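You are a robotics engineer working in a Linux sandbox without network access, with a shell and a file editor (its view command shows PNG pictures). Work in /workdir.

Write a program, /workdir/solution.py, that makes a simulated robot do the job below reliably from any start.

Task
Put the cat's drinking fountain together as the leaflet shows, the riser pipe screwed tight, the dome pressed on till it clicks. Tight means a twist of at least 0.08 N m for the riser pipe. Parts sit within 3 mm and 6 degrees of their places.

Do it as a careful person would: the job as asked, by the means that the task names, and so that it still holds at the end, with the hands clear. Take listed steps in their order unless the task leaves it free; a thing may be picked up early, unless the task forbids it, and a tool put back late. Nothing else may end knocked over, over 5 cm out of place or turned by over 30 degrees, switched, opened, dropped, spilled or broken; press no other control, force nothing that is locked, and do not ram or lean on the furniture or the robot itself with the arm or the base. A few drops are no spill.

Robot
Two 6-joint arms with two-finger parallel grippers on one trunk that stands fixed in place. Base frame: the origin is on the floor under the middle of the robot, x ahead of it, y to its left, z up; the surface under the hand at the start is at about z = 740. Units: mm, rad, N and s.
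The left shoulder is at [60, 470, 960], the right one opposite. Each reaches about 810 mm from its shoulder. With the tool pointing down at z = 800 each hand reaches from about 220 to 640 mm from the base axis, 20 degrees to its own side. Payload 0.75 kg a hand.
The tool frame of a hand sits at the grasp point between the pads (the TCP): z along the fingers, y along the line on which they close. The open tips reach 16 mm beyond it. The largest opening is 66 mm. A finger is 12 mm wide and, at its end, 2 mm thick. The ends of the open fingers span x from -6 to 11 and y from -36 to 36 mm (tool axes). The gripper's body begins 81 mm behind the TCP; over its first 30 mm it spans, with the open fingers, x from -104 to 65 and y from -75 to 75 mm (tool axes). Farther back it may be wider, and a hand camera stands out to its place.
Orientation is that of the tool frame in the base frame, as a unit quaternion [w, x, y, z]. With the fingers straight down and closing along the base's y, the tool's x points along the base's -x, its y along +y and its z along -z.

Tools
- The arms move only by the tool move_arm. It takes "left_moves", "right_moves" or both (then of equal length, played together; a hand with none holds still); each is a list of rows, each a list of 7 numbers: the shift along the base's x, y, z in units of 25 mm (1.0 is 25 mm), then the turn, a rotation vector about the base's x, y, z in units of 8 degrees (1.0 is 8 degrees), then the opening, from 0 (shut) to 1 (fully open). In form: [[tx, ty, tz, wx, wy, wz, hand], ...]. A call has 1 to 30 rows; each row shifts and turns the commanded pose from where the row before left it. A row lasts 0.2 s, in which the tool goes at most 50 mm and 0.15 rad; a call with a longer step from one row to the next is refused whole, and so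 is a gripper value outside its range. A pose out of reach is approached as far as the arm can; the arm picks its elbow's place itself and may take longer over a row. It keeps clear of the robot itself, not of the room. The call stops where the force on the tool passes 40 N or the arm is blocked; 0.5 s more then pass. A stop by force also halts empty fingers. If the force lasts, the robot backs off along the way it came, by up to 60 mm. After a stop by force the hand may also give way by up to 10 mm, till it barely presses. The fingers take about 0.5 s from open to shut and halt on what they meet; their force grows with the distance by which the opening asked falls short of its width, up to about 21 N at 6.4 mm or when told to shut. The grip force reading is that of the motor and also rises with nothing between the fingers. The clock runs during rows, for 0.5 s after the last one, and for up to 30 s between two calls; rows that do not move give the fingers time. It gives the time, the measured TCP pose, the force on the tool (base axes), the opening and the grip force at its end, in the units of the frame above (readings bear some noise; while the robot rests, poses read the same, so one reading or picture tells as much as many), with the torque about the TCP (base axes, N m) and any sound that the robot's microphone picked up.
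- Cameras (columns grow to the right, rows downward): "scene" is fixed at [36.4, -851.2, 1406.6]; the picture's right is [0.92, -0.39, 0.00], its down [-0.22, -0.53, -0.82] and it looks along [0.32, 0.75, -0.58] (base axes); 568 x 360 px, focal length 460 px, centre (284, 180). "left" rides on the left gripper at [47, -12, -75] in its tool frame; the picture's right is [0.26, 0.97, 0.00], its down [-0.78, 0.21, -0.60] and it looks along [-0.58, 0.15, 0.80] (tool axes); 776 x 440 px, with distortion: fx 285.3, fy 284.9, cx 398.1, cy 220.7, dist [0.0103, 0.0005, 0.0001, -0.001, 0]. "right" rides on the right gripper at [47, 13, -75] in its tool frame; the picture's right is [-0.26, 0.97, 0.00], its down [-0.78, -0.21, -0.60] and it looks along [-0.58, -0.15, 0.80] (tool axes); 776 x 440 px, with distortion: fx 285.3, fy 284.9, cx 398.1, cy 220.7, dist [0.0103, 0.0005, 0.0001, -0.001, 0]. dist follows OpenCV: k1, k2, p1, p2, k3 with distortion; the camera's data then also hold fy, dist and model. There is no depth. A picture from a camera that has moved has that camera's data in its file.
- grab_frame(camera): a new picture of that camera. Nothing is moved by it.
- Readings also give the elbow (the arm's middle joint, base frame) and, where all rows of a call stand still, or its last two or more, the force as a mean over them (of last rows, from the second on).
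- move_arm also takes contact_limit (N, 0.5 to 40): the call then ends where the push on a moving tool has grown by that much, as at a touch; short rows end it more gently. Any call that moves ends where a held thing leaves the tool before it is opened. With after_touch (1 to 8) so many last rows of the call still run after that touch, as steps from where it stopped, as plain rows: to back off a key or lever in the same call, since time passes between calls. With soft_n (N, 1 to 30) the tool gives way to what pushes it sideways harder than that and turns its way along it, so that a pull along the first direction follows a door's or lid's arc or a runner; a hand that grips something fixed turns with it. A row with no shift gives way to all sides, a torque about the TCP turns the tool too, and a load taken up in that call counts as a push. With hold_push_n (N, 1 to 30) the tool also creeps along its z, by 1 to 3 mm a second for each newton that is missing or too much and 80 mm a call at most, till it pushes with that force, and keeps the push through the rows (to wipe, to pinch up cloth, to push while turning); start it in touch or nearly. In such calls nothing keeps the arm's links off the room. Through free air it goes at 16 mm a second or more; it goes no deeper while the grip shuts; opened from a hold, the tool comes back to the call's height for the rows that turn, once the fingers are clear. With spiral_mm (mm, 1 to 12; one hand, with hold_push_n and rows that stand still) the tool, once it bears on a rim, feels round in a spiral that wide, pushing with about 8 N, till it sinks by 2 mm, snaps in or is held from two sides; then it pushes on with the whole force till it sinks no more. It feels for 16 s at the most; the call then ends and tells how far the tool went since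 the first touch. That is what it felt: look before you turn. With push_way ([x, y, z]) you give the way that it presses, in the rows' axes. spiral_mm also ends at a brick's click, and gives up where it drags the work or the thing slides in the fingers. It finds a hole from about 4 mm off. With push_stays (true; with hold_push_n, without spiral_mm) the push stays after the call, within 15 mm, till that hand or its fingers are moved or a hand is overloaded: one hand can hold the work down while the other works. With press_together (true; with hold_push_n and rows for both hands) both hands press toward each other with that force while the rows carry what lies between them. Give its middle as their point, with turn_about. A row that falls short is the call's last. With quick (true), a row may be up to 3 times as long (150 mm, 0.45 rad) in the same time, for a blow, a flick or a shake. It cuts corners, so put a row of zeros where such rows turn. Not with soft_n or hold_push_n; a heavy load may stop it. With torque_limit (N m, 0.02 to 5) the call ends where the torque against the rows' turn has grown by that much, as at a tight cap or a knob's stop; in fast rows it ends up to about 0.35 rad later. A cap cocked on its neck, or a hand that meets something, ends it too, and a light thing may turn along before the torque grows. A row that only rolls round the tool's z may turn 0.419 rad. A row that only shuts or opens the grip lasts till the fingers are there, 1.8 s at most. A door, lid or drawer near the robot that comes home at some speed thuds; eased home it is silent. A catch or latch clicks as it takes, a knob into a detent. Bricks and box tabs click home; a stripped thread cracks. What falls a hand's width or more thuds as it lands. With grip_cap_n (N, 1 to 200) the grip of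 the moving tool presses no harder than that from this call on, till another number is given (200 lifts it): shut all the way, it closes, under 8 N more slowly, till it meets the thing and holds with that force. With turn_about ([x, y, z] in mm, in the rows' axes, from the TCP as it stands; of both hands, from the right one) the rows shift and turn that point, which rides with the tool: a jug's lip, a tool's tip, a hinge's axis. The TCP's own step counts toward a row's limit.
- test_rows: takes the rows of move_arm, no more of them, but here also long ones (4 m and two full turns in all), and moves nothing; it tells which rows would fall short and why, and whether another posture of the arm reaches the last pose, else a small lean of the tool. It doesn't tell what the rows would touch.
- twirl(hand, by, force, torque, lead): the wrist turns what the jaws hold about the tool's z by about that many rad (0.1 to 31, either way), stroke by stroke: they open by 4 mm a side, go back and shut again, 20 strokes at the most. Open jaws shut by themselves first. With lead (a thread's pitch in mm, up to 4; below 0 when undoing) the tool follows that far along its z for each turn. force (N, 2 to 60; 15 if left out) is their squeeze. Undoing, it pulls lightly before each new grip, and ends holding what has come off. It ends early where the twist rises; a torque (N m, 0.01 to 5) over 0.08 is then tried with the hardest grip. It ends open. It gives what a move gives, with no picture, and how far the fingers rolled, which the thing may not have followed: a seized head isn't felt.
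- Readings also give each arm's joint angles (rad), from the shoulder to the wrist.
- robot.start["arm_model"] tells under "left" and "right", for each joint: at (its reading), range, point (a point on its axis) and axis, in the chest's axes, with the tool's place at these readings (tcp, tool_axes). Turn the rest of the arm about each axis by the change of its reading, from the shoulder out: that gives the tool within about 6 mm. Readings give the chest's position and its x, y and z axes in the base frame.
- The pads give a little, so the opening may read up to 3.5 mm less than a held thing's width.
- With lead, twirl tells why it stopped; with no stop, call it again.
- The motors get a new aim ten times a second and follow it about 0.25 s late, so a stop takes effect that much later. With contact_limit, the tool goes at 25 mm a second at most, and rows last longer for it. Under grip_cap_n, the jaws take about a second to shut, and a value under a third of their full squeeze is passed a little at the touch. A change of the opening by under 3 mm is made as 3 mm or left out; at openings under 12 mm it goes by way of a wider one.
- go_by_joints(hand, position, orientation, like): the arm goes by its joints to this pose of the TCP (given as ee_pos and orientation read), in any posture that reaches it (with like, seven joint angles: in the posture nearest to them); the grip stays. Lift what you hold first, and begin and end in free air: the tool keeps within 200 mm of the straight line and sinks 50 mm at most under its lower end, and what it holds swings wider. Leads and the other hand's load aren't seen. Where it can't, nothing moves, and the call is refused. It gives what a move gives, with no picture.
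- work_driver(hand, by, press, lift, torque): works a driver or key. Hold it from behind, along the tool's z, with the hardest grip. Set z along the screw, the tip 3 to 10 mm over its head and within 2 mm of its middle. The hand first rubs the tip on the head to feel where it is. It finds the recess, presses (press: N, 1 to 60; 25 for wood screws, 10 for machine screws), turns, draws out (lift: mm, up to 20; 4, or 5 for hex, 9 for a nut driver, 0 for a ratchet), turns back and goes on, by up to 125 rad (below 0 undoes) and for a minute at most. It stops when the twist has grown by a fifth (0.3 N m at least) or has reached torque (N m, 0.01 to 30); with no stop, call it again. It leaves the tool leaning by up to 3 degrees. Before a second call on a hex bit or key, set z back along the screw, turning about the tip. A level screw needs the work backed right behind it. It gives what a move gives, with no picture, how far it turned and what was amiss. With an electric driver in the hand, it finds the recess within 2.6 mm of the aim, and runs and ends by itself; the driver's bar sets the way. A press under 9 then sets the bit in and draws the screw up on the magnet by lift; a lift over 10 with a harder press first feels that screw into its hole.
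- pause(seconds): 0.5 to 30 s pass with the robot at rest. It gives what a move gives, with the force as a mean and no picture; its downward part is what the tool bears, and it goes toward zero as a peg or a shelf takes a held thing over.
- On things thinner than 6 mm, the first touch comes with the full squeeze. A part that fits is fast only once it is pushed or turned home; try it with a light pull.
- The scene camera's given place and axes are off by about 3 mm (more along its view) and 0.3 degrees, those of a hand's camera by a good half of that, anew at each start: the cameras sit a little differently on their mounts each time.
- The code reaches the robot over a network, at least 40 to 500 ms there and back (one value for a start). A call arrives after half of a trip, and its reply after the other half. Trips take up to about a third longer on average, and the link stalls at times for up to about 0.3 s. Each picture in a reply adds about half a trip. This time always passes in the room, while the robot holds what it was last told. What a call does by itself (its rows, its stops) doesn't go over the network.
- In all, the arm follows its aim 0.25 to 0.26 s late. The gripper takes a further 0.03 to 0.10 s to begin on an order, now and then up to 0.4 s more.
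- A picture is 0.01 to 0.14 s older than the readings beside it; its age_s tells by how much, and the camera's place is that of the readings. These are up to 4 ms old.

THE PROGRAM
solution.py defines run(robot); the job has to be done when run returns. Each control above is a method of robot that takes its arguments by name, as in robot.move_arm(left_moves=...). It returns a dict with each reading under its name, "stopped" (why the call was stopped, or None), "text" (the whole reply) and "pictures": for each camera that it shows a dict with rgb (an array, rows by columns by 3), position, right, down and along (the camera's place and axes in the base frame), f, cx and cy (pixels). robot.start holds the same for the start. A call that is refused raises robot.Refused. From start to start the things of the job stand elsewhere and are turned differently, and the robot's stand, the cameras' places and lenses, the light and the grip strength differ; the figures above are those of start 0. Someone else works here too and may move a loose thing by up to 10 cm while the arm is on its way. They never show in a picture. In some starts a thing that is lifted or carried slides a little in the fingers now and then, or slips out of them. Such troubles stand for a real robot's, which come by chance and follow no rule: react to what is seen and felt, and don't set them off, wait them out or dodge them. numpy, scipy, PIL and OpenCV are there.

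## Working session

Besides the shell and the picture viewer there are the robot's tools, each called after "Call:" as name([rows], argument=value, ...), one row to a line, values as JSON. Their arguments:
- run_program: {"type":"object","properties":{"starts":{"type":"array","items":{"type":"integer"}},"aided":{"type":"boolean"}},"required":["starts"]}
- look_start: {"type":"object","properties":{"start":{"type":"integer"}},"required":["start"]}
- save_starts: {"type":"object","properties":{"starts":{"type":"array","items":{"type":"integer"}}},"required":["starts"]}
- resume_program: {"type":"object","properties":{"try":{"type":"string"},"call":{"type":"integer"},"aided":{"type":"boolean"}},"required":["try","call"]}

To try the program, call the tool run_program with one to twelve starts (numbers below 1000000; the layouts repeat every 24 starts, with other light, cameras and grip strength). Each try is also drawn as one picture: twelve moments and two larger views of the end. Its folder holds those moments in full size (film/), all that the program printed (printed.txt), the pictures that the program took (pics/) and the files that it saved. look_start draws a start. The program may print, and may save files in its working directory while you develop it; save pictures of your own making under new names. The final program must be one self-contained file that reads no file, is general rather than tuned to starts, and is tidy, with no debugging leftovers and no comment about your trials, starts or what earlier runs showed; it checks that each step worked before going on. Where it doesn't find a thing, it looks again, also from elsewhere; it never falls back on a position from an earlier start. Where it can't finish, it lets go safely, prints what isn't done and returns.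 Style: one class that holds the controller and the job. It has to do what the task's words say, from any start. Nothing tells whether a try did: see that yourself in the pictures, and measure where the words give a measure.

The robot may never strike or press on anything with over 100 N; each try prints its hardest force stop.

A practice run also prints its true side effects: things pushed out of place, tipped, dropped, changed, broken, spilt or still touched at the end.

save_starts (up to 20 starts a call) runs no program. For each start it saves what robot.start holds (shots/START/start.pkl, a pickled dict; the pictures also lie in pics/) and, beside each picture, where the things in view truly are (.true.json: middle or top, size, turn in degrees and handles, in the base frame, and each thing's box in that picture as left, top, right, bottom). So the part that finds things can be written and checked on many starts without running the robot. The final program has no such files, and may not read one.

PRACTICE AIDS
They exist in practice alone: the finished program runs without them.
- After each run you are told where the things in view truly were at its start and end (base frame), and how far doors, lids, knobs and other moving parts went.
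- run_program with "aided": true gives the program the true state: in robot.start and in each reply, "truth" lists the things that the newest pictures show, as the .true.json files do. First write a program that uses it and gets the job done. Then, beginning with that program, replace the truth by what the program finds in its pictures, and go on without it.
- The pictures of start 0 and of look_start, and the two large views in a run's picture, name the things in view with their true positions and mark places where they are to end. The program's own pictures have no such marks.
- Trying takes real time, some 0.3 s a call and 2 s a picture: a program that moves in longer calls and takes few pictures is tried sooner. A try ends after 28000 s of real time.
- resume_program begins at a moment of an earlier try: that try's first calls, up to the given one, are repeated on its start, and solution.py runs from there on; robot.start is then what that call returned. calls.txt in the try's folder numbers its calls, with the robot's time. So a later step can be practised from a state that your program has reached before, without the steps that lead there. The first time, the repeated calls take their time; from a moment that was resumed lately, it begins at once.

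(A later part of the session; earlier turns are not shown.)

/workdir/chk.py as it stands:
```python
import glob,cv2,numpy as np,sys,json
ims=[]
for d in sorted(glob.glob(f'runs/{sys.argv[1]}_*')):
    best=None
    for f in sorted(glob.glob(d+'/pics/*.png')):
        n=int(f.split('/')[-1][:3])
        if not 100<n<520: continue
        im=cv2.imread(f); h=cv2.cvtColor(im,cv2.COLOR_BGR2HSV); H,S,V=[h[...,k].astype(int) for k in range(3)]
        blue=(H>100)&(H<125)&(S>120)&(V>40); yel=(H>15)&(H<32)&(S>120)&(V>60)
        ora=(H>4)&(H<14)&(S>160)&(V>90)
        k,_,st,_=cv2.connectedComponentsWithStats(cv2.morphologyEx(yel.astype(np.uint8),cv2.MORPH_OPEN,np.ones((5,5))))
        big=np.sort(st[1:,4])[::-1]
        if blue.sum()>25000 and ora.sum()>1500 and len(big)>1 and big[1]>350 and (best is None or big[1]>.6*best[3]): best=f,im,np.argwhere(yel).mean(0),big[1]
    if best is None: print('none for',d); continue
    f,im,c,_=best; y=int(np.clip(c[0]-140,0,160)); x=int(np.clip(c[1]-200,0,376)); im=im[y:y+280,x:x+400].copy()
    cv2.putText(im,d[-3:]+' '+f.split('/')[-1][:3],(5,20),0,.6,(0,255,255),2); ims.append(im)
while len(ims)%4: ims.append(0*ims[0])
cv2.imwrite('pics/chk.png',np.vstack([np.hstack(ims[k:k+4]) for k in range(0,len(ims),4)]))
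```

View /workdir/pics/chk059.png

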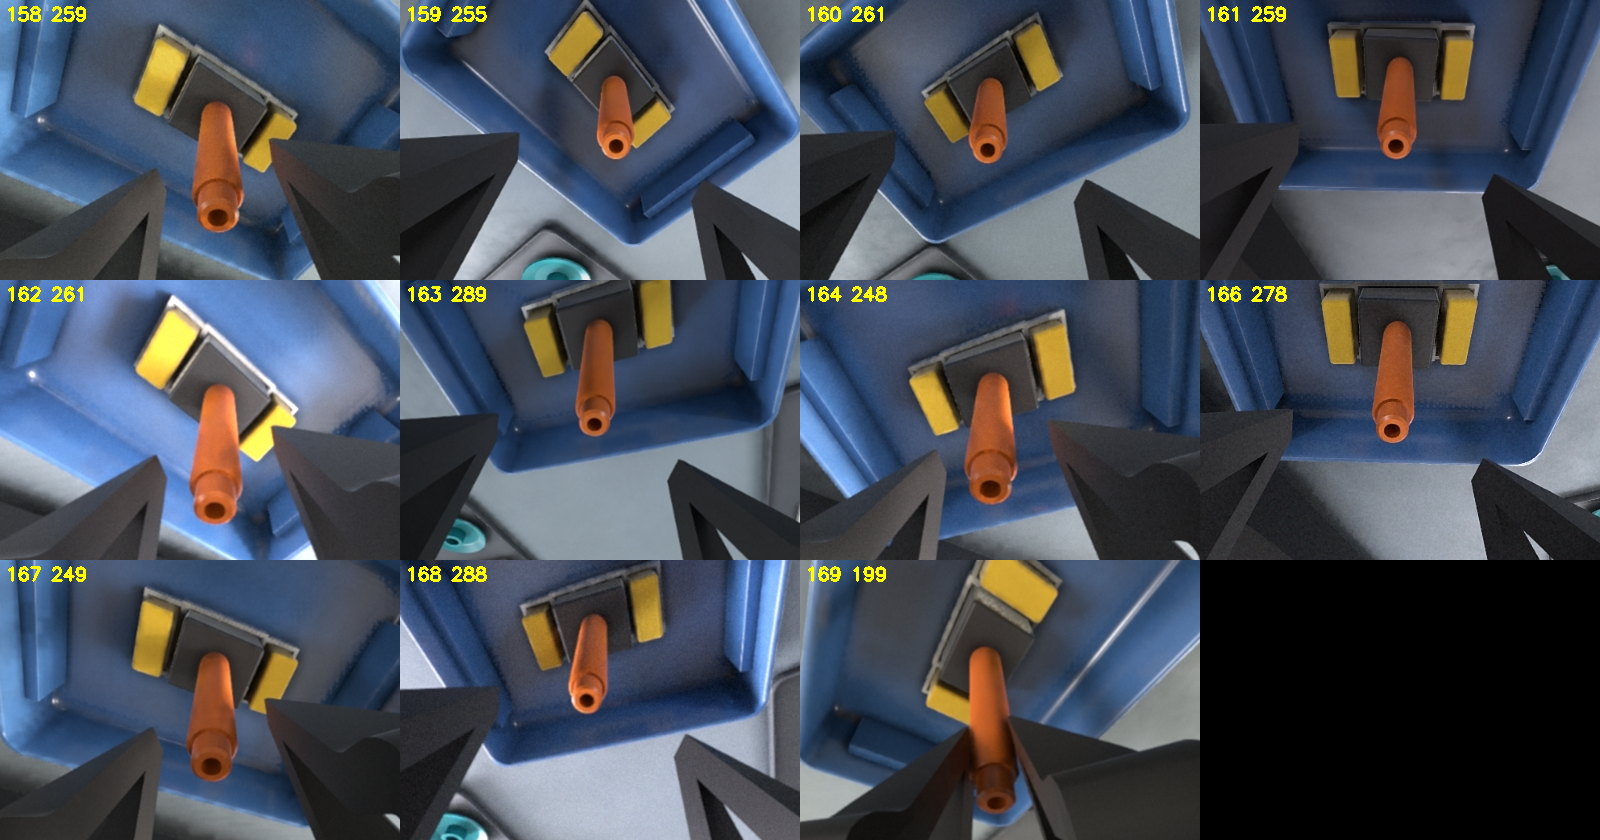

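View /workdir/pics/x059.png

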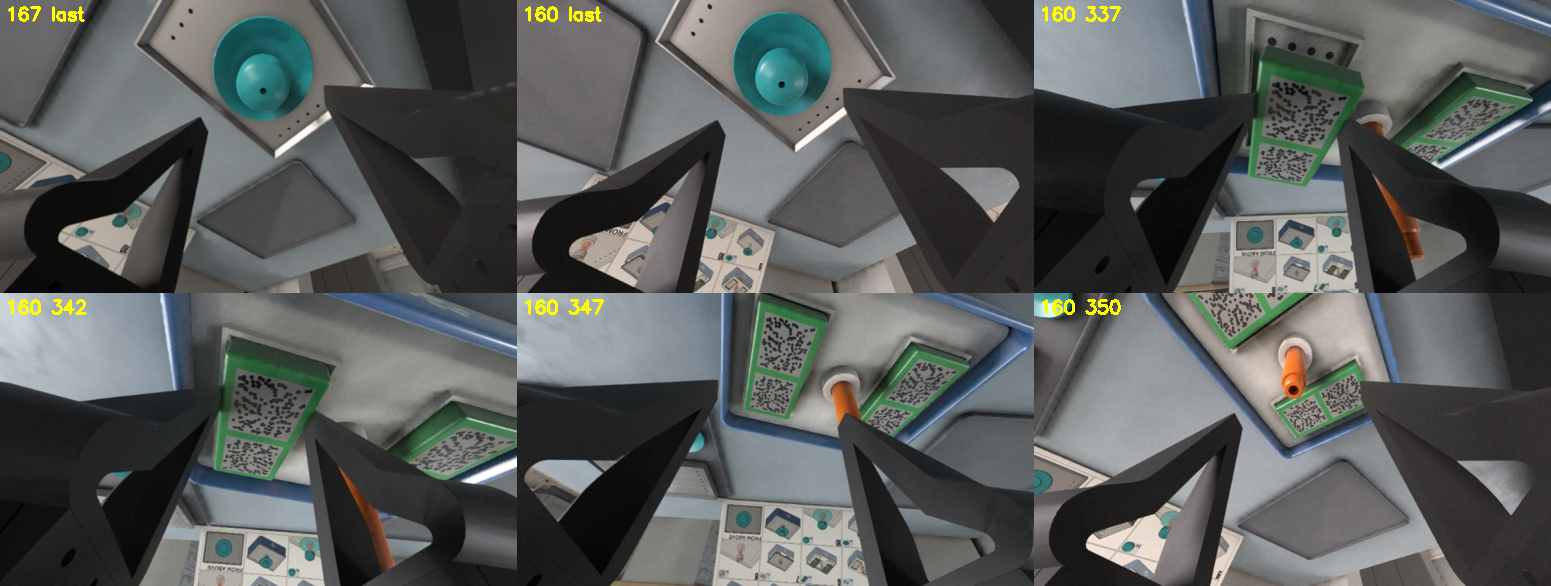

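View /workdir/runs/059_start158/film.png

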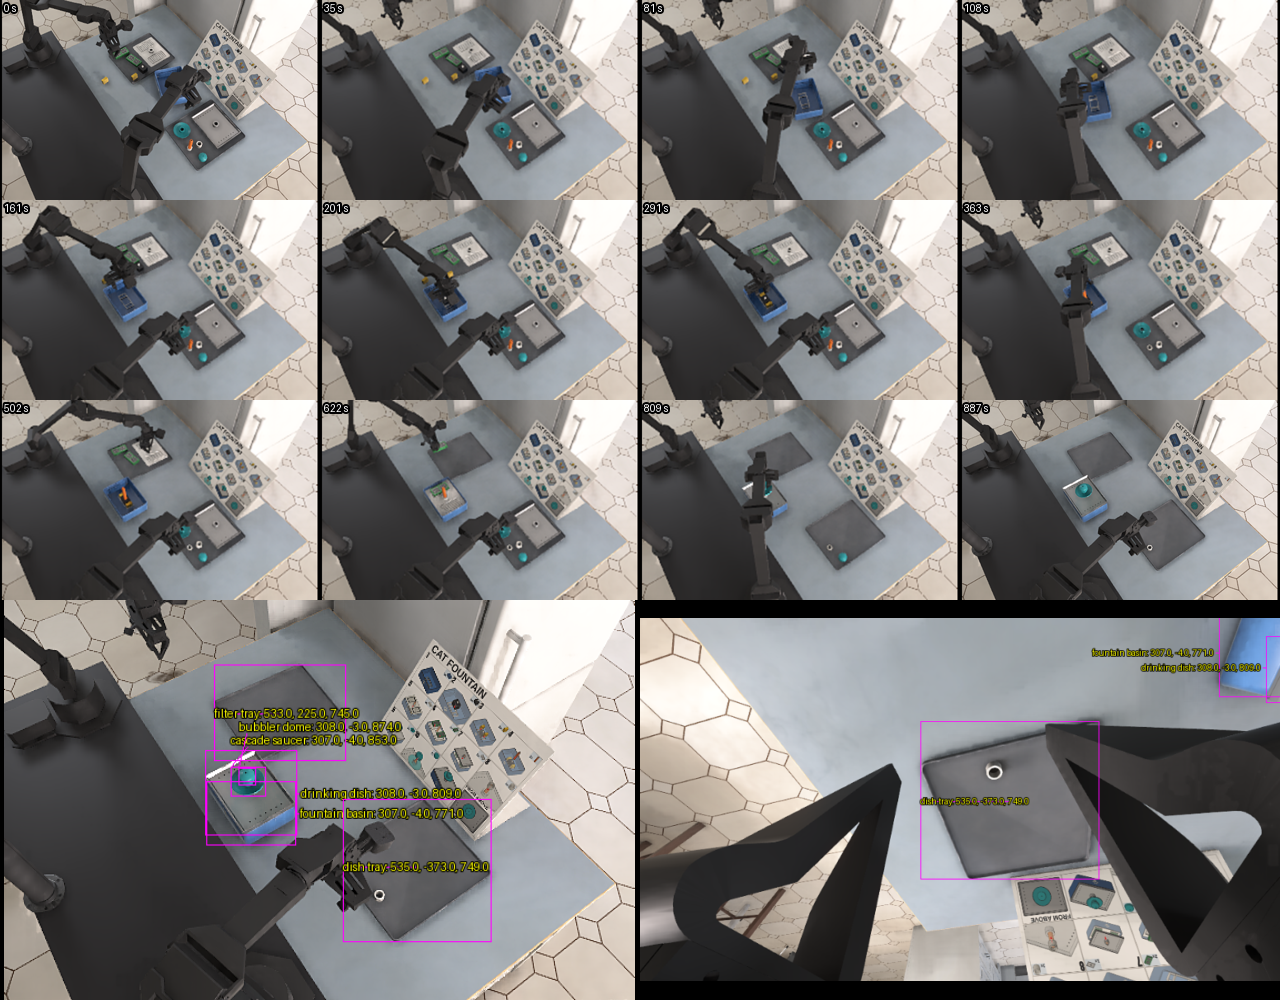

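```bash
cd /workdir; ls runs/059_start158/film | head -14; python - <<'E'
import glob,cv2,numpy as np
key=lambda f:int(f.split('/')[-1].split('_')[0])
ims=[]
def add(im,t): im=cv2.resize(im,(517,293),interpolation=cv2.INTER_AREA); cv2.putText(im,t,(5,20),0,.6,(0,255,255),2); ims.append(im)
fs=[f for f in sorted(glob.glob('runs/059_start165/pics/*.png'),key=key) if 'scene' not in f]
c=[]
for f in fs:
    if not 120<key(f)<300: continue
    im=cv2.imread(f); h=cv2.cvtColor(im,cv2.COLOR_BGR2HSV); H,S,V=[h[...,k].astype(int) for k in range(3)]
    y=((H>15)&(H<35)&(S>100)&(V>40)).sum(); o=((H>3)&(H<15)&(S>140)&(V>60)).sum(); b=((H>100)&(H<125)&(S>80)&(V>30)).sum()
    if y>1200 and o>800 and b>15000: c.append(f)
for f in c[-3:]: add(cv2.imread(f),'165 '+str(key(f)))
for f in sorted(glob.glob('runs/059_start158/film/*'))[:6]:
    im=cv2.imread(f); h,w=im.shape[:2]; add(im[int(.1*h):int(.62*h),int(.25*w):int(.8*w)],'158 '+f.split('/')[-1])
while len(ims)%3: ims.append(0*ims[0])
cv2.imwrite('pics/x059.png',np.vstack([np.hstack(ims[k:k+3]) for k in range(0,len(ims),3)]))
E
cat src/p_job.py
```

```text
00_0s.png
01_35s.png
02_81s.png
03_108s.png
04_161s.png
05_201s.png
06_291s.png
07_363s.png
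08_502s.png
09_622s.png
10_809s.png
11_887s.png
    # ----------------------------------------------------------------------------------------- finding

    def search(self, view, wanted):
        """Seeks the wanted things in a picture; a sighting stays in doubt till a second picture bears it out."""
        arm = self.arms[view.hand]
        if arm.gap > 60 and not arm.calibrated:
            arm.calibrated = self.calibrate_camera(view)
        for name in self.observe(view, weight=FAR_WEIGHT):
            self.things[name].clarity = np.inf
        doubtful = [name for name in wanted if self.things[name].clarity < np.inf]
        for name in doubtful:
            if self.known(name) and name in PARTS and self.shown(view, name)[1] > .8 and self.is_landmark(view, name):
                self.forget(name)
        for name in sorted(doubtful, key=self.known):
            self.detect(view, name)

    def survey(self, wanted, thorough=False):
        """Looks over the table, from more and more places, till the wanted things are found."""
        first = [(300, 270, 1000, .26, -.25, FULL_OPENING), (370, 270, 1000, .26, 0, 0), (490, 270, 990, .26, 0, 0),
                 (380, 90, 980, .6, -.15, FULL_OPENING)]
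        more = [(240, 270, 1000, .26, 0, 0), (530, 270, 1000, .26, .17, 0), (330, 430, 980, 0, -.25, FULL_OPENING),
                (450, 400, 930, 0, -.1, FULL_OPENING), (430, 180, 930, .4, -.1, FULL_OPENING),
                (260, 60, 960, 1, -.2, FULL_OPENING)]
        for places in (first, more):
            for hand in HANDS:
                for x, y, z, yaw, lean, opening in places:
                    if all(map(self.known, wanted)) and not (thorough and places is first):
                        return True
                    self.arms[hand].opening = opening
                    self.travel(hand, within_reach(hand, pointing_down((x, y * SIDE[hand], z), -yaw * SIDE[hand], lean)))
                    self.search(self.take_view(hand), wanted)
        return all(map(self.known, wanted))

    def find(self, name):
        """Seeks a lost thing as standing level, and then as lying askew on a tray's rim or another part."""
        for askew in (False, name != 'basin'):
            if not self.known(name):
                self.things[name].askew = askew
                self.survey([name])
        if not self.known(name):
            raise RuntimeError(f"I can't find the {name}")

    def approach(self, name, plan):
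        """Brings a hand over a loose part as plan(name) says, and follows the part if it has been moved."""
        for attempt in range(5):
            self.find(name)
            way = plan(name)
            hand, expected = way.hand, self.where(name)
            self.arms[hand].opening = FULL_OPENING
            self.travel(hand, raised(expected @ way.grip, 45))
            self.loosen(name, [1, 1, 0, 0, 0, .01])
            if self.sight(hand, name):
                change = difference(self.where(name), expected)
                if np.linalg.norm(change[:2]) < 12 and (abs(change[5]) < .15 or self.things[name].shape.is_round):
                    return way
            else:
                self.travel(hand, within_reach(hand, pose((0, 0, 170)) @ expected @ way.grip))
                self.forget(name)
                self.things[name].askew = attempt > 1 and name != 'basin'
                self.search(self.take_view(hand), [name])
        raise RuntimeError(f"I can't get a good look at the {name}")

    def take_hold(self, name, way, width, force):
        """Goes down onto a part and shuts the fingers; tells whether it is between them."""
        hand = way.hand
        self.arms[hand].opening = way.opening
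        self.move(hand, raised(self.where(name) @ way.grip, 14), step=15)
        self.loosen(name, [.5, .5, 0, 0, 0, .005])
        if not (self.sight(hand, name) and self.settle(hand, self.where(name) @ way.grip)):
            return False
        self.grip(hand, 0, force)
        return -5 < self.arms[hand].gap - width < 2

    def let_go(self, hand, opening, height=45):
        self.grip(hand, opening)
        self.move(hand, within_reach(hand, raised(self.tool(hand), height), 592), step=12)

    # ------------------------------------------------------------------------------------------- basin

    def basin_clearance(self, T):
        """How far the basin at T would be from the trays, the loose parts and the robot's base."""
        rim = transform(T, BASIN_RIM)
        gaps = [distance_to(thing.shape, self.where(name), rim) - (0 if name in TRAYS else 10)
                for name, thing in self.things.items()
                if self.known(name) and name != 'basin' and self.where(name)[2, 3] < TABLE + 3]
        return min(gaps + [rim[:, 0].min() - BASE_FRONT])

    def strain(self, T):
        """By how much the arms would be overstretched, or cramped by their base, in fitting the parts to a basin at T."""
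        reaches = [np.linalg.norm(T[:3, 3] + (0, 0, 370) - shoulder(hand)) for hand in HANDS]
        filters = [hand for hand in HANDS if SIDE[hand] * self.where('deck')[1, 3] > 0]
        reaches += [min(np.linalg.norm(transform(T, (x, y, 280)) - shoulder(hand)) for y in (90, -90) for hand in filters)
                    for x in (55, -55)]
        return max(max(reaches) - 575, 290 + 15 * abs(T[0, 0]) - T[0, 3])

    def plan_drag(self, name):
        """A spot for the basin, a free way there, and the hold on its wall that gets it farthest along that way."""
        start = self.where(name)
        spots = [upright(x, y, TABLE, yaw_of(start) + turn)
                 for x, y, turn in product(range(295, 350, 10), range(-50, 61, 10), np.arange(-4, 5) * .2)]
        spots = [(max(self.strain(T), -20) + 15 * abs(difference(T, start)[5]), T) for T in spots]
        spots = [(cost + 1.5 * max(0, 18 - self.basin_clearance(T)), T) for cost, T in sorted(spots, key=lambda s: s[0])[:250]]
        routes = []
        for cost, spot in sorted(spots, key=lambda s: s[0])[:6]:
            for share, aside in product((.6, .9), (0, 20, -20, 40, -40)):
                via = nudged(start, share * difference(spot, start) + [0, aside, 0, 0, 0, 0])
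                path = between(start, via, 20) + between(via, spot, 20)
                routes.append((cost + .1 * abs(aside) + 2 * max(0, 12 - min(map(self.basin_clearance, path[1:]))), path))
        path, holds = min(routes, key=lambda r: r[0])[1], []
        pull = path[-1][:2, 3] - start[:2, 3]
        pull /= np.linalg.norm(pull) + 1e-9
        for hand, wall, along, sense, lean in product(HANDS, range(4), (0, 20, -20, 40, -40), (0, np.pi), np.arange(0, .7, .1)):
            pads = pointing_down((along, 98.7 if wall % 2 else 73.7, 54), sense, lean)
            grip = upright(0, 0, 0, wall * np.pi / 2) @ pads @ pose(-PAD)
            if self.reaches(hand, start @ grip, .05) and self.reaches(hand, raised(start @ grip, 45), .02):
                way = list(takewhile(lambda T: self.reaches(hand, T @ grip, .03), path))
                lever = (start @ grip)[:2, 3] - start[:2, 3]
                if way:
                    cost = (abs(lever[0] * pull[1] - lever[1] * pull[0]) + 15 * (lever @ pull < 0) + 60 * lean
                            + .5 * np.linalg.norm(way[-1][:2, 3] - path[-1][:2, 3]) + 40 * (len(way) < min(3, len(path))))
                    holds.append((cost, Record(hand=hand, grip=grip, opening=36, path=way)))
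        if not holds:
            raise RuntimeError("I can't reach the basin")
        return min(holds, key=lambda h: h[0])[1]

    def drag(self, way):
        """Slides the held basin along a way, pulling as hard as its friction takes."""
        hand, path = way.hand, way.path
        held = inverse(self.where('basin')) @ self.tool(hand)
        for pull in (6., 8.):
            poses = [self.tool(hand)] + [T @ held for T in path]
            poses = poses[:1] + [T for A, B in zip(poses, poses[1:]) for T in between(A, B, 10)]
            steps = np.diff([T[:3, 3] for T in poses], axis=0) * [1, 1, 0]
            pushes = pull * steps / (np.linalg.norm(steps, axis=1)[:, None] + 1e-9)
            if not self.drive(hand, [self.joints_for(hand, T) for T in poses[1:]], free=False, push=pushes):
                break
            path = path[-1:]
            if np.linalg.norm(difference(self.tool(hand), poses[-1])[:2]) < 7:
                break
        T = self.tool(hand) @ inverse(held)
        self.attach('basin', None, upright(*T[:2, 3], TABLE, yaw_of(T)), [10, 10, .1, .002, .002, .15])

    def draw_basin_near(self):
        """Slides the basin to where both hands can work in it from above."""
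        for tolerance in (0, 5, 8, 12, 15, 15):
            if self.strain(self.where('basin')) < tolerance:
                return
            way = self.approach('basin', self.plan_drag)
            hand = way.hand
            if self.take_hold('basin', way, 2.5, 200):
                self.drag(way)
            self.let_go(hand, 30)
            self.arms[hand].opening = FULL_OPENING
            self.travel(hand, within_reach(hand, pointing_down((*self.where('basin')[:2, 3], 900), -SIDE[hand], -.2)))
            if not self.sight(hand, 'basin'):
                self.forget('basin')
                if not self.survey(['basin']):
                    break
        raise RuntimeError("I can't draw the basin near")
```

View /workdir/pics/x059.png

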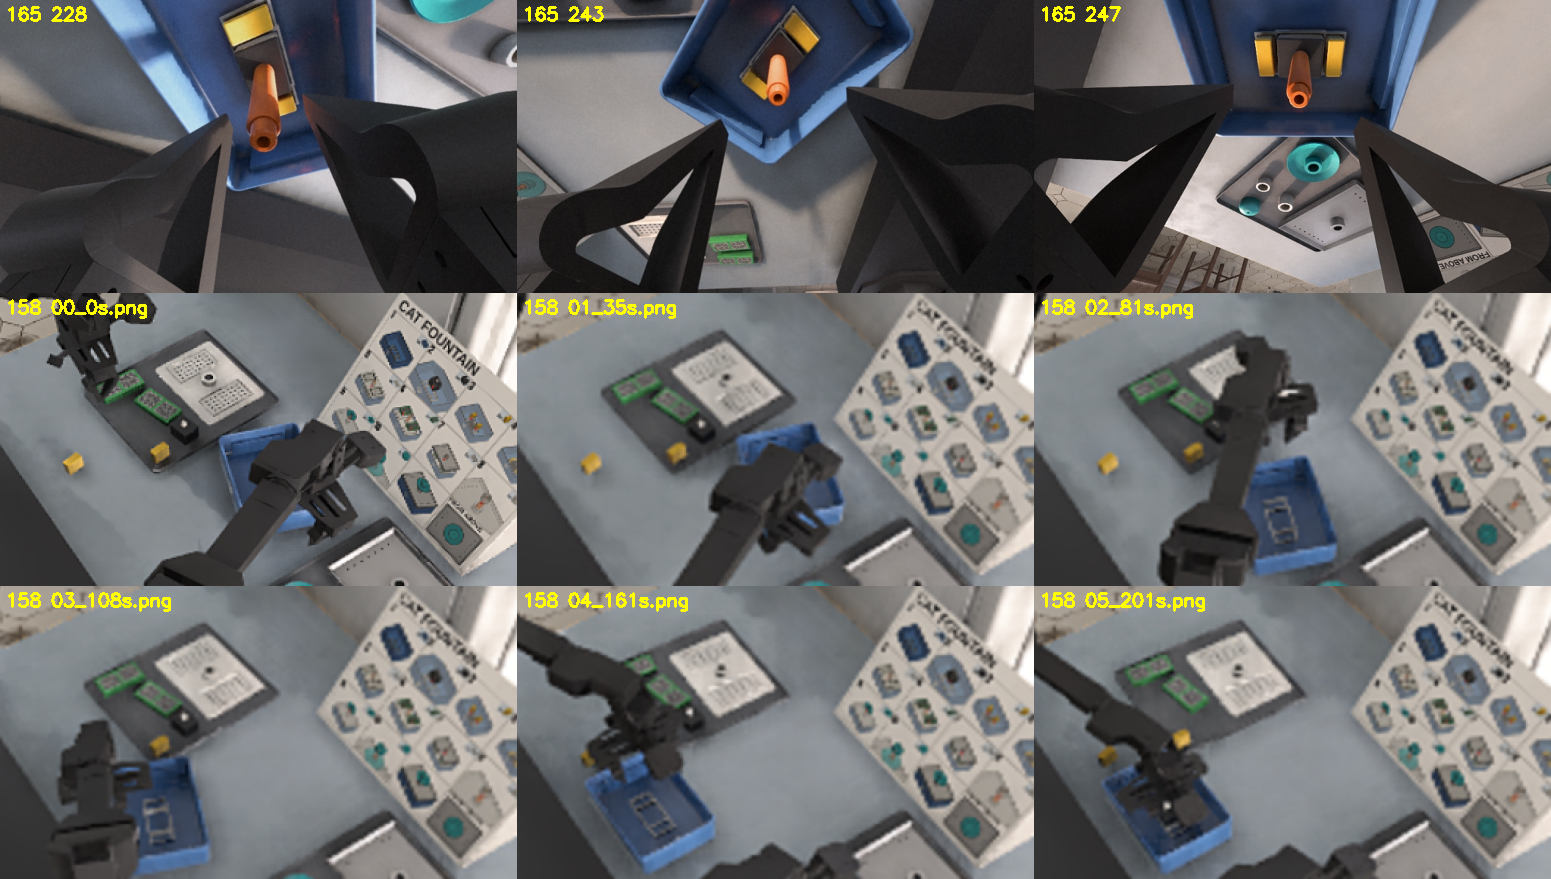

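Call:
run_program(starts=[500014,612007,733331,48109,905522,271828,314159,141421,173205,999983,86420,357910])

```text
start 500014: the program ran to its end; ended at 805 s after 449 calls; force stops 0; side effects: none; picture: runs/060_start500014/film.png
truly, at the start (base frame, mm): fountain basin middle [552.0, -64.0, 771.0], turned -6.0 degrees; water pump middle [485.0, 92.0, 764.0], turned -82.0 degrees; foam block middle [287.0, 167.0, 755.0], turned 19.0 degrees; foam block middle [416.0, 75.0, 759.0], turned -84.0 degrees; filter deck middle [603.0, 174.0, 752.0], turned -90.0 degrees; carbon filter middle [452.0, 268.0, 751.0], turned -93.0 degrees; carbon filter middle [472.0, 187.0, 751.0], turned 80.0 degrees; drinking dish middle [605.0, -391.0, 757.0], turned -92.0 degrees; spacer middle [249.0, -404.0, 751.0], turned -1.0 degrees; cascade saucer middle [455.0, -314.0, 753.0], turned -92.0 degrees; riser pipe middle [427.0, -408.0, 791.0], turned -92.0 degrees; bubbler dome middle [447.0, -478.0, 755.0], turned -92.0 degrees; filter tray middle [535.0, 175.0, 745.0], turned -90.0 degrees; dish tray middle [540.0, -389.0, 749.0], turned -92.0 degrees
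truly, at the end (base frame, mm): fountain basin middle [317.0, -18.0, 771.0], turned -26.0 degrees; filter deck middle [318.0, -17.0, 790.0], turned 154.0 degrees; carbon filter middle [268.0, 6.0, 794.0], turned -26.0 degrees; carbon filter middle [368.0, -41.0, 794.0], turned -26.0 degrees; drinking dish middle [318.0, -17.0, 809.0], turned -26.0 degrees; spacer middle [317.0, -18.0, 833.0], turned -84.0 degrees; cascade saucer middle [317.0, -18.0, 853.0], turned -56.0 degrees; riser pipe middle [317.0, -18.0, 826.0], turned 146.0 degrees; bubbler dome middle [317.0, -18.0, 874.0], turned -82.0 degrees; dish tray middle [540.0, -389.0, 749.0], turned -92.0 degrees; filter tray middle [535.0, 175.0, 745.0], turned -90.0 degrees
The fountain is put together.

start 612007: the program ran to its end; ended at 764 s after 444 calls; force stops 0; side effects: none; picture: runs/060_start612007/film.png
truly, at the start (base frame, mm): fountain basin middle [506.0, -53.0, 771.0], turned -100.0 degrees; water pump middle [485.0, 124.0, 764.0], turned -82.0 degrees; foam block middle [308.0, 199.0, 755.0], turned -94.0 degrees; foam block middle [417.0, 107.0, 759.0], turned -84.0 degrees; filter deck middle [603.0, 207.0, 752.0], turned -90.0 degrees; carbon filter middle [452.0, 300.0, 751.0], turned -93.0 degrees; carbon filter middle [452.0, 223.0, 751.0], turned -87.0 degrees; drinking dish middle [600.0, -373.0, 757.0], turned -90.0 degrees; spacer middle [483.0, -403.0, 755.0], turned -90.0 degrees; cascade saucer middle [448.0, -301.0, 753.0], turned -90.0 degrees; riser pipe middle [423.0, -395.0, 791.0], turned -90.0 degrees; bubbler dome middle [445.0, -465.0, 755.0], turned -90.0 degrees; filter tray middle [535.0, 207.0, 745.0], turned -90.0 degrees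; dish tray middle [535.0, -373.0, 749.0], turned -90.0 degrees
truly, at the end (base frame, mm): fountain basin middle [316.0, -16.0, 771.0], turned -111.0 degrees; filter deck middle [316.0, -15.0, 790.0], turned -111.0 degrees; carbon filter middle [297.0, -67.0, 794.0], turned -111.0 degrees; carbon filter middle [335.0, 37.0, 794.0], turned 69.0 degrees; drinking dish middle [316.0, -15.0, 809.0], turned -111.0 degrees; spacer middle [316.0, -15.0, 833.0], turned -29.0 degrees; cascade saucer middle [316.0, -16.0, 853.0], turned -50.0 degrees; riser pipe middle [316.0, -16.0, 826.0], turned 143.0 degrees; bubbler dome middle [316.0, -16.0, 874.0], turned -80.0 degrees; dish tray middle [535.0, -373.0, 749.0], turned -90.0 degrees; filter tray middle [535.0, 207.0, 745.0], turned -90.0 degrees
The fountain is put together.

start 733331: the program ran to its end; ended at 793 s after 421 calls; force stops 0; side effects: none; picture: runs/060_start733331/film.png
truly, at the start (base frame, mm): fountain basin middle [555.0, 20.0, 771.0], turned 53.0 degrees; water pump middle [485.0, 224.0, 764.0], turned -82.0 degrees; foam block middle [417.0, 308.0, 759.0], turned 12.0 degrees; foam block middle [417.0, 207.0, 759.0], turned -84.0 degrees; filter deck middle [603.0, 307.0, 752.0], turned -90.0 degrees; carbon filter middle [343.0, 397.0, 747.0], turned -156.0 degrees; carbon filter middle [278.0, 253.0, 747.0], turned -20.0 degrees; drinking dish middle [600.0, -273.0, 757.0], turned -90.0 degrees; spacer middle [483.0, -303.0, 755.0], turned -90.0 degrees; cascade saucer middle [448.0, -201.0, 753.0], turned -90.0 degrees; riser pipe middle [423.0, -295.0, 791.0], turned -90.0 degrees; bubbler dome middle [445.0, -365.0, 755.0], turned -90.0 degrees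; filter tray middle [535.0, 307.0, 745.0], turned -90.0 degrees; dish tray middle [535.0, -273.0, 749.0], turned -90.0 degrees
truly, at the end (base frame, mm): fountain basin middle [347.0, 6.0, 771.0], turned 52.0 degrees; filter deck middle [348.0, 6.0, 790.0], turned -128.0 degrees; carbon filter middle [382.0, 50.0, 794.0], turned -128.0 degrees; carbon filter middle [314.0, -38.0, 794.0], turned -128.0 degrees; drinking dish middle [348.0, 7.0, 809.0], turned -128.0 degrees; spacer middle [347.0, 5.0, 833.0], turned -43.0 degrees; cascade saucer middle [347.0, 5.0, 853.0], turned -66.0 degrees; riser pipe middle [347.0, 6.0, 826.0], turned 109.0 degrees; bubbler dome middle [347.0, 6.0, 874.0], turned -96.0 degrees; filter tray middle [535.0, 307.0, 745.0], turned -90.0 degrees; dish tray middle [535.0, -273.0, 749.0], turned -90.0 degrees
The fountain is put together.

start 48109: the program ran to its end; ended at 882 s after 425 calls; force stops 0; side effects: none; picture: runs/060_start48109/film.png
truly, at the start (base frame, mm): fountain basin middle [595.0, 98.0, 771.0], turned -97.0 degrees; water pump middle [535.0, 274.0, 764.0], turned -82.0 degrees; foam block middle [350.0, 322.0, 755.0], turned 117.0 degrees; foam block middle [467.0, 257.0, 759.0], turned -84.0 degrees; filter deck middle [653.0, 357.0, 752.0], turned -90.0 degrees; carbon filter middle [502.0, 450.0, 751.0], turned -93.0 degrees; carbon filter middle [502.0, 373.0, 751.0], turned -87.0 degrees; drinking dish middle [650.0, -223.0, 757.0], turned -90.0 degrees; spacer middle [533.0, -253.0, 755.0], turned -90.0 degrees; cascade saucer middle [498.0, -151.0, 753.0], turned -90.0 degrees; riser pipe middle [473.0, -245.0, 791.0], turned -90.0 degrees; bubbler dome middle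 [495.0, -315.0, 755.0], turned -90.0 degrees; dish tray middle [585.0, -223.0, 749.0], turned -90.0 degrees; filter tray middle [585.0, 357.0, 745.0], turned -90.0 degrees
truly, at the end (base frame, mm): fountain basin middle [323.0, 10.0, 771.0], turned -97.0 degrees; filter deck middle [324.0, 11.0, 790.0], turned -97.0 degrees; carbon filter middle [332.0, 65.0, 794.0], turned -97.0 degrees; carbon filter middle [317.0, -44.0, 794.0], turned -97.0 degrees; drinking dish middle [324.0, 11.0, 809.0], turned -97.0 degrees; cascade saucer middle [324.0, 10.0, 853.0], turned -67.0 degrees; riser pipe middle [324.0, 11.0, 826.0], turned 111.0 degrees; bubbler dome middle [324.0, 11.0, 874.0], turned -103.0 degrees; filter tray middle [585.0, 357.0, 745.0], turned -90.0 degrees; dish tray middle [585.0, -223.0, 749.0], turned -90.0 degrees
The fountain is put together.

start 905522: the program ran to its end; ended at 1006 s after 464 calls; force stops 0; side effects: none; picture: runs/060_start905522/film.png
truly, at the start (base frame, mm): fountain basin middle [604.0, 37.0, 771.0], turned 157.0 degrees; water pump middle [535.0, 224.0, 764.0], turned -82.0 degrees; foam block middle [404.0, 260.0, 755.0], turned -45.0 degrees; foam block middle [467.0, 207.0, 759.0], turned -84.0 degrees; filter deck middle [653.0, 307.0, 752.0], turned -90.0 degrees; carbon filter middle [502.0, 400.0, 751.0], turned -93.0 degrees; carbon filter middle [502.0, 323.0, 751.0], turned -87.0 degrees; drinking dish middle [650.0, -273.0, 757.0], turned -90.0 degrees; spacer middle [516.0, -294.0, 755.0], turned 95.0 degrees; cascade saucer middle [498.0, -201.0, 753.0], turned -90.0 degrees; riser pipe middle [473.0, -295.0, 791.0], turned -90.0 degrees; bubbler dome middle [495.0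, -365.0, 755.0], turned -90.0 degrees; dish tray middle [585.0, -273.0, 749.0], turned -90.0 degrees; filter tray middle [585.0, 307.0, 745.0], turned -90.0 degrees
truly, at the end (base frame, mm): fountain basin middle [337.0, 8.0, 771.0], turned 158.0 degrees; filter deck middle [338.0, 8.0, 790.0], turned 158.0 degrees; carbon filter middle [389.0, -12.0, 794.0], turned 158.0 degrees; carbon filter middle [287.0, 30.0, 794.0], turned 158.0 degrees; drinking dish middle [338.0, 8.0, 809.0], turned -22.0 degrees; cascade saucer middle [338.0, 8.0, 853.0], turned -52.0 degrees; riser pipe middle [338.0, 8.0, 826.0], turned 128.0 degrees; bubbler dome middle [338.0, 8.0, 874.0], turned -83.0 degrees; filter tray middle [585.0, 307.0, 745.0], turned -90.0 degrees; dish tray middle [585.0, -273.0, 749.0], turned -90.0 degrees
The fountain is put together.

start 271828: the program ran to its end; ended at 823 s after 444 calls; force stops 0; side effects: none; picture: runs/060_start271828/film.png
truly, at the start (base frame, mm): fountain basin middle [587.0, -96.0, 771.0], turned 0.0 degrees; water pump middle [535.0, 124.0, 764.0], turned -82.0 degrees; foam block middle [521.0, 249.0, 759.0], turned 106.0 degrees; foam block middle [467.0, 107.0, 759.0], turned -84.0 degrees; filter deck middle [653.0, 207.0, 752.0], turned -90.0 degrees; carbon filter middle [502.0, 300.0, 751.0], turned -93.0 degrees; carbon filter middle [359.0, 166.0, 747.0], turned -19.0 degrees; drinking dish middle [650.0, -373.0, 757.0], turned -90.0 degrees; spacer middle [533.0, -403.0, 755.0], turned -90.0 degrees; cascade saucer middle [498.0, -301.0, 753.0], turned -90.0 degrees; riser pipe middle [473.0, -395.0, 791.0], turned -90.0 degrees; bubbler dome middle [495.0, -465.0,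 755.0], turned -90.0 degrees
truly, at the end (base frame, mm): fountain basin middle [332.0, -7.0, 771.0], turned -10.0 degrees; filter deck middle [333.0, -6.0, 790.0], turned 170.0 degrees; carbon filter middle [279.0, 4.0, 794.0], turned 170.0 degrees; carbon filter middle [388.0, -15.0, 794.0], turned -10.0 degrees; drinking dish middle [333.0, -6.0, 809.0], turned -10.0 degrees; spacer middle [332.0, -7.0, 833.0], turned -40.0 degrees; cascade saucer middle [332.0, -7.0, 853.0], turned -39.0 degrees; riser pipe middle [333.0, -6.0, 826.0], turned 140.0 degrees; bubbler dome middle [333.0, -6.0, 874.0], turned -74.0 degrees; dish tray middle [585.0, -373.0, 749.0], turned -90.0 degrees; filter tray middle [585.0, 207.0, 745.0], turned -90.0 degrees
The fountain is put together.

start 314159: the program ran to its end; ended at 896 s after 425 calls; force stops 0; side effects: none; picture: runs/060_start314159/film.png
truly, at the start (base frame, mm): fountain basin middle [528.0, 27.0, 771.0], turned 103.0 degrees; water pump middle [485.0, 224.0, 764.0], turned -82.0 degrees; foam block middle [323.0, 281.0, 755.0], turned -37.0 degrees; foam block middle [417.0, 207.0, 759.0], turned -84.0 degrees; filter deck middle [603.0, 307.0, 752.0], turned -90.0 degrees; carbon filter middle [452.0, 400.0, 751.0], turned -93.0 degrees; carbon filter middle [452.0, 323.0, 751.0], turned -87.0 degrees; drinking dish middle [607.0, -283.0, 757.0], turned -89.0 degrees; spacer middle [484.0, -283.0, 755.0], turned -178.0 degrees; cascade saucer middle [454.0, -214.0, 753.0], turned -89.0 degrees; riser pipe middle [430.0, -308.0, 791.0], turned -89.0 degrees; bubbler dome middle [453.0, -378.0, 755.0], turned -89.0 degrees; filter tray middle [535.0, 307.0, 745.0],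 turned -90.0 degrees; dish tray middle [542.0, -284.0, 749.0], turned -89.0 degrees
truly, at the end (base frame, mm): fountain basin middle [321.0, 4.0, 771.0], turned 96.0 degrees; filter deck middle [322.0, 5.0, 790.0], turned -84.0 degrees; carbon filter middle [316.0, 60.0, 794.0], turned 95.0 degrees; carbon filter middle [327.0, -50.0, 794.0], turned -84.0 degrees; drinking dish middle [322.0, 5.0, 809.0], turned -84.0 degrees; cascade saucer middle [321.0, 4.0, 853.0], turned -76.0 degrees; riser pipe middle [321.0, 5.0, 826.0], turned 129.0 degrees; filter tray middle [535.0, 307.0, 745.0], turned -90.0 degrees; dish tray middle [542.0, -284.0, 749.0], turned -89.0 degrees
The fountain is put together.

start 141421: the program ran to its end; ended at 758 s after 411 calls; force stops 0; side effects: none; picture: runs/060_start141421/film.png
truly, at the start (base frame, mm): fountain basin middle [595.0, 98.0, 771.0], turned -97.0 degrees; water pump middle [535.0, 274.0, 764.0], turned -82.0 degrees; foam block middle [350.0, 322.0, 755.0], turned 117.0 degrees; foam block middle [467.0, 257.0, 759.0], turned -84.0 degrees; filter deck middle [653.0, 357.0, 752.0], turned -90.0 degrees; carbon filter middle [502.0, 450.0, 751.0], turned -93.0 degrees; carbon filter middle [502.0, 373.0, 751.0], turned -87.0 degrees; drinking dish middle [650.0, -223.0, 757.0], turned -90.0 degrees; spacer middle [533.0, -253.0, 755.0], turned -90.0 degrees; cascade saucer middle [498.0, -151.0, 753.0], turned -90.0 degrees; riser pipe middle [473.0, -245.0, 791.0], turned -90.0 degrees; bubbler dome middle [495.0, -315.0, 755.0], turned -90.0 degrees; dish tray middle [585.0, -223.0, 749.0], turned -90.0 degrees; filter tray middle [585.0, 357.0, 745.0], turned -90.0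 degrees
truly, at the end (base frame, mm): fountain basin middle [321.0, 11.0, 771.0], turned -98.0 degrees; filter deck middle [321.0, 11.0, 790.0], turned -98.0 degrees; carbon filter middle [328.0, 66.0, 794.0], turned -98.0 degrees; carbon filter middle [313.0, -44.0, 794.0], turned -98.0 degrees; drinking dish middle [321.0, 11.0, 809.0], turned -98.0 degrees; cascade saucer middle [321.0, 11.0, 853.0], turned -68.0 degrees; riser pipe middle [321.0, 11.0, 826.0], turned 102.0 degrees; bubbler dome middle [321.0, 11.0, 874.0], turned -97.0 degrees; filter tray middle [585.0, 357.0, 745.0], turned -90.0 degrees; dish tray middle [585.0, -223.0, 749.0], turned -90.0 degrees
The fountain is put together.

start 173205: the program ran to its end; ended at 776 s after 440 calls; force stops 0; side effects: none; picture: runs/060_start173205/film.png
truly, at the start (base frame, mm): fountain basin middle [568.0, 107.0, 771.0], turned -155.0 degrees; water pump middle [488.0, 302.0, 764.0], turned -81.0 degrees; foam block middle [347.0, 363.0, 755.0], turned 32.0 degrees; foam block middle [420.0, 284.0, 759.0], turned -83.0 degrees; filter deck middle [604.0, 388.0, 752.0], turned -89.0 degrees; carbon filter middle [451.0, 477.0, 751.0], turned -92.0 degrees; carbon filter middle [452.0, 400.0, 751.0], turned -86.0 degrees; drinking dish middle [600.0, -173.0, 757.0], turned -90.0 degrees; spacer middle [483.0, -203.0, 755.0], turned -90.0 degrees; cascade saucer middle [448.0, -101.0, 753.0], turned -90.0 degrees; riser pipe middle [423.0, -195.0, 791.0], turned -90.0 degrees; bubbler dome middle [445.0, -265.0, 755.0], turned -90.0 degrees; filter tray middle [536.0, 386.0, 745.0], turned -89.0 degrees; dish tray middle [535.0, -173.0, 749.0], turned -90.0 degrees
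truly, at the end (base frame, mm): fountain basin middle [320.0, -14.0, 771.0], turned -124.0 degrees; filter deck middle [320.0, -13.0, 790.0], turned -124.0 degrees; carbon filter middle [351.0, 33.0, 794.0], turned -124.0 degrees; carbon filter middle [289.0, -58.0, 794.0], turned -124.0 degrees; drinking dish middle [320.0, -13.0, 809.0], turned -124.0 degrees; spacer middle [320.0, -13.0, 833.0], turned -61.0 degrees; cascade saucer middle [320.0, -13.0, 853.0], turned -85.0 degrees; riser pipe middle [320.0, -13.0, 826.0], turned 105.0 degrees; bubbler dome middle [320.0, -13.0, 874.0], turned -95.0 degrees; filter tray middle [536.0, 386.0, 745.0], turned -89.0 degrees; dish tray middle [539.0, -176.0, 749.0], turned -90.0 degrees
The fountain is put together.

start 999983: the program ran to its end; ended at 742 s after 418 calls; force stops 0; side effects: none; picture: runs/060_start999983/film.png
truly, at the start (base frame, mm): fountain basin middle [528.0, 27.0, 771.0], turned 103.0 degrees; water pump middle [485.0, 224.0, 764.0], turned -82.0 degrees; foam block middle [323.0, 281.0, 755.0], turned -37.0 degrees; foam block middle [417.0, 207.0, 759.0], turned -84.0 degrees; filter deck middle [603.0, 307.0, 752.0], turned -90.0 degrees; carbon filter middle [452.0, 400.0, 751.0], turned -93.0 degrees; carbon filter middle [452.0, 323.0, 751.0], turned -87.0 degrees; drinking dish middle [607.0, -283.0, 757.0], turned -89.0 degrees; cascade saucer middle [454.0, -214.0, 753.0], turned -89.0 degrees; riser pipe middle [430.0, -308.0, 791.0], turned -89.0 degrees; bubbler dome middle [453.0, -378.0, 755.0], turned -89.0 degrees; dish tray middle [542.0, -284.0, 749.0], turned -89.0 degrees; filter tray middle [535.0, 307.0, 745.0], turned -90.0 degrees
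truly, at the end (base frame, mm): fountain basin middle [320.0, 2.0, 771.0], turned 97.0 degrees; filter deck middle [320.0, 3.0, 790.0], turned -83.0 degrees; carbon filter middle [313.0, 58.0, 794.0], turned -83.0 degrees; carbon filter middle [326.0, -52.0, 794.0], turned -83.0 degrees; drinking dish middle [321.0, 3.0, 809.0], turned -83.0 degrees; spacer middle [320.0, 2.0, 833.0], turned -119.0 degrees; cascade saucer middle [320.0, 2.0, 853.0], turned -42.0 degrees; riser pipe middle [320.0, 2.0, 826.0], turned 138.0 degrees; filter tray middle [535.0, 307.0, 745.0], turned -90.0 degrees; dish tray middle [542.0, -284.0, 749.0], turned -89.0 degrees
The fountain is put together.

start 86420: the program ran to its end; ended at 778 s after 432 calls; force stops 0; side effects: none; picture: runs/060_start86420/film.png
truly, at the start (base frame, mm): fountain basin middle [526.0, -66.0, 771.0], turned -77.0 degrees; water pump middle [477.0, 124.0, 764.0], turned -83.0 degrees; foam block middle [422.0, 164.0, 759.0], turned -143.0 degrees; foam block middle [409.0, 107.0, 759.0], turned -85.0 degrees; filter deck middle [596.0, 205.0, 752.0], turned -91.0 degrees; carbon filter middle [445.0, 300.0, 751.0], turned -94.0 degrees; carbon filter middle [445.0, 223.0, 751.0], turned -88.0 degrees; drinking dish middle [610.0, -388.0, 757.0], turned -93.0 degrees; spacer middle [251.0, -370.0, 751.0], turned -150.0 degrees; cascade saucer middle [461.0, -309.0, 753.0], turned -93.0 degrees; riser pipe middle [432.0, -402.0, 791.0], turned -93.0 degrees; bubbler dome middle [450.0, -473.0, 755.0], turned -93.0 degrees; dish tray middle [545.0, -385.0, 749.0], turned -93.0 degrees; filter tray middle [528.0, 206.0, 745.0], turned -91.0 degrees
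truly, at the end (base frame, mm): fountain basin middle [307.0, -7.0, 771.0], turned -36.0 degrees; filter deck middle [308.0, -6.0, 790.0], turned 145.0 degrees; carbon filter middle [263.0, 26.0, 794.0], turned 145.0 degrees; carbon filter middle [353.0, -38.0, 794.0], turned 144.0 degrees; drinking dish middle [308.0, -6.0, 809.0], turned -36.0 degrees; spacer middle [308.0, -7.0, 833.0], turned -91.0 degrees; cascade saucer middle [307.0, -7.0, 853.0], turned -65.0 degrees; riser pipe middle [308.0, -7.0, 826.0], turned 143.0 degrees; bubbler dome middle [308.0, -7.0, 874.0], turned -91.0 degrees; dish tray middle [545.0, -385.0, 749.0], turned -93.0 degrees; filter tray middle [528.0, 206.0, 745.0], turned -91.0 degrees
The fountain is put together.

start 357910: the program ran to its end; ended at 965 s after 472 calls; force stops 0; side effects: none; picture: runs/060_start357910/film.png
truly, at the start (base frame, mm): fountain basin middle [552.0, -64.0, 771.0], turned -6.0 degrees; water pump middle [485.0, 92.0, 764.0], turned -82.0 degrees; foam block middle [287.0, 167.0, 755.0], turned 19.0 degrees; foam block middle [416.0, 75.0, 759.0], turned -84.0 degrees; filter deck middle [603.0, 174.0, 752.0], turned -90.0 degrees; carbon filter middle [452.0, 268.0, 751.0], turned -93.0 degrees; carbon filter middle [472.0, 187.0, 751.0], turned 80.0 degrees; drinking dish middle [605.0, -391.0, 757.0], turned -92.0 degrees; spacer middle [249.0, -404.0, 751.0], turned -1.0 degrees; cascade saucer middle [455.0, -314.0, 753.0], turned -92.0 degrees; riser pipe middle [427.0, -408.0, 791.0], turned -92.0 degrees; bubbler dome middle [447.0, -478.0, 755.0], turned -92.0 degrees; filter tray middle [535.0, 175.0, 745.0], turned -90.0 degrees; dish tray middle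 [540.0, -389.0, 749.0], turned -92.0 degrees
truly, at the end (base frame, mm): fountain basin middle [317.0, -26.0, 771.0], turned -23.0 degrees; filter deck middle [318.0, -25.0, 790.0], turned 157.0 degrees; carbon filter middle [268.0, -4.0, 793.0], turned 157.0 degrees; carbon filter middle [369.0, -46.0, 793.0], turned -23.0 degrees; drinking dish middle [318.0, -25.0, 809.0], turned -23.0 degrees; spacer middle [317.0, -26.0, 833.0], turned -73.0 degrees; cascade saucer middle [317.0, -26.0, 853.0], turned -53.0 degrees; riser pipe middle [317.0, -26.0, 826.0], turned 140.0 degrees; bubbler dome middle [317.0, -26.0, 874.0], turned 35.0 degrees; dish tray middle [540.0, -389.0, 749.0], turned -92.0 degrees; filter tray middle [535.0, 175.0, 745.0], turned -90.0 degrees
The fountain is put together.
```

```bash
cd /workdir; md5sum solution.py old/final_3.py; head -30 solution.py; echo ...; tail -62 solution.py; grep -c '^class ' solution.py
```

```text
90b1999fa7906546fdfeeba23bd7cb30  solution.py
90b1999fa7906546fdfeeba23bd7cb30  old/final_3.py
"""Assembles the cat's drinking fountain with two soft arms and their hand cameras.

The arms' readings are off by millimetres and degrees, so the program keeps one Gaussian belief over
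the arms' errors and the parts' poses and corrects it with every picture, by fitting outlines of the parts.
"""
import re
from itertools import product, takewhile
from types import SimpleNamespace as Record

import cv2
import numpy as np
from scipy.spatial import ConvexHull
from scipy.spatial.transform import Rotation

HANDS = ('left', 'right')
SIDE = {'left': 1, 'right': -1}
TABLE = 740.
FULL_OPENING = 66.
TIP = 16.


# ---------------------------------------------------------------------------------------------- poses

def rot(vector):
    return Rotation.from_rotvec(vector).as_matrix()


def rotvec(matrix):
    return Rotation.from_matrix(matrix).as_rotvec()

...
            hand = self.pick(name)
            if not hand:
                return False
            self.clicked = False
            if not self.put(hand, name):
                self.put_back(hand, name)
                return False
        tight = name != 'pipe' or self.screw(hand)
        return self.leave(hand, name) and tight

    def install(self, name):
        """Goes at a part till it is fitted. One that slips is sought on its seat if it was over it, or else anew;
        the pump and the pipe are then always fitted again."""
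        for _ in range(5):
            try:
                if self.fit_in(name):
                    return
            except InterruptedError as setback:
                print(setback)
                hand = self.things[name].parent
                if hand not in HANDS or np.linalg.norm(self.offset_from_seat(name)[:2]) > 10:
                    self.forget(name)
                elif self.leave(hand, name) and name not in ('pump', 'pipe'):
                    return
        raise RuntimeError(f"I can't fit the {name}")

    # --------------------------------------------------------------------------------------- whole job

    def work(self):
        """Finds the parts, draws the basin near and fits the parts in the leaflet's order."""
        self.survey(('basin', 'deck', 'dish', *TRAYS) + PARTS[3:], thorough=True)
        self.find('basin')
        self.find('deck')
        self.draw_basin_near()
        self.done.append('basin')
        for name in ORDER[1:]:
            self.install(name)
            self.done.append(name)

    def clear_hands(self):
        """Sets down what is still held and lifts the open hands away from the work."""
        for hand in HANDS:
            try:
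                if self.held_by(hand):
                    self.put_back(hand, self.held_by(hand))
                self.grip(hand, FULL_OPENING)
                self.park(hand)
            except (InterruptedError, self.robot.Refused) as trouble:
                print(trouble)

    def run(self):
        try:
            self.work()
        except Exception as trouble:
            print(trouble)
        self.clear_hands()
        undone = [name for name in ORDER if name not in self.done]
        print('Not done: ' + ', '.join(undone) if undone else 'The fountain is put together.')


def run(robot):
    Fountain(robot).run()
1
```

```bash
cd /workdir; export OMP_NUM_THREADS=1; md5sum solution.py runs/060_start357910/solution.py runs/058_start146/solution.py; python chk.py 060; cp pics/chk.png pics/chk060.png; python - <<'E'
import glob,cv2,numpy as np
key=lambda f:int(f.split('/')[-1].split('_')[0])
ims=[]
for d in sorted(glob.glob('runs/060_*')):
    fs=[f for f in sorted(glob.glob(d+'/pics/*.png'),key=key) if 'scene' not in f]
    im=cv2.imread(fs[-1])[0:280,188:588].copy(); cv2.putText(im,d.split('start')[1],(5,20),0,.6,(0,255,255),2); ims.append(im)
cv2.imwrite('pics/last060.png',np.vstack([np.hstack(ims[k:k+4]) for k in range(0,len(ims),4)]))
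E
grep -v "put together" runs/05[89]_*/printed.txt runs/060_*/printed.txt
```

```text
90b1999fa7906546fdfeeba23bd7cb30  solution.py
90b1999fa7906546fdfeeba23bd7cb30  runs/060_start357910/solution.py
90b1999fa7906546fdfeeba23bd7cb30  runs/058_start146/solution.py
runs/058_start153/printed.txt:the pump slipped out of the fingers
runs/058_start153/printed.txt:the filter 1 slipped out of the fingers
runs/058_start153/printed.txt:the filter 2 slipped out of the fingers
runs/059_start160/printed.txt:the saucer slipped out of the fingers
```

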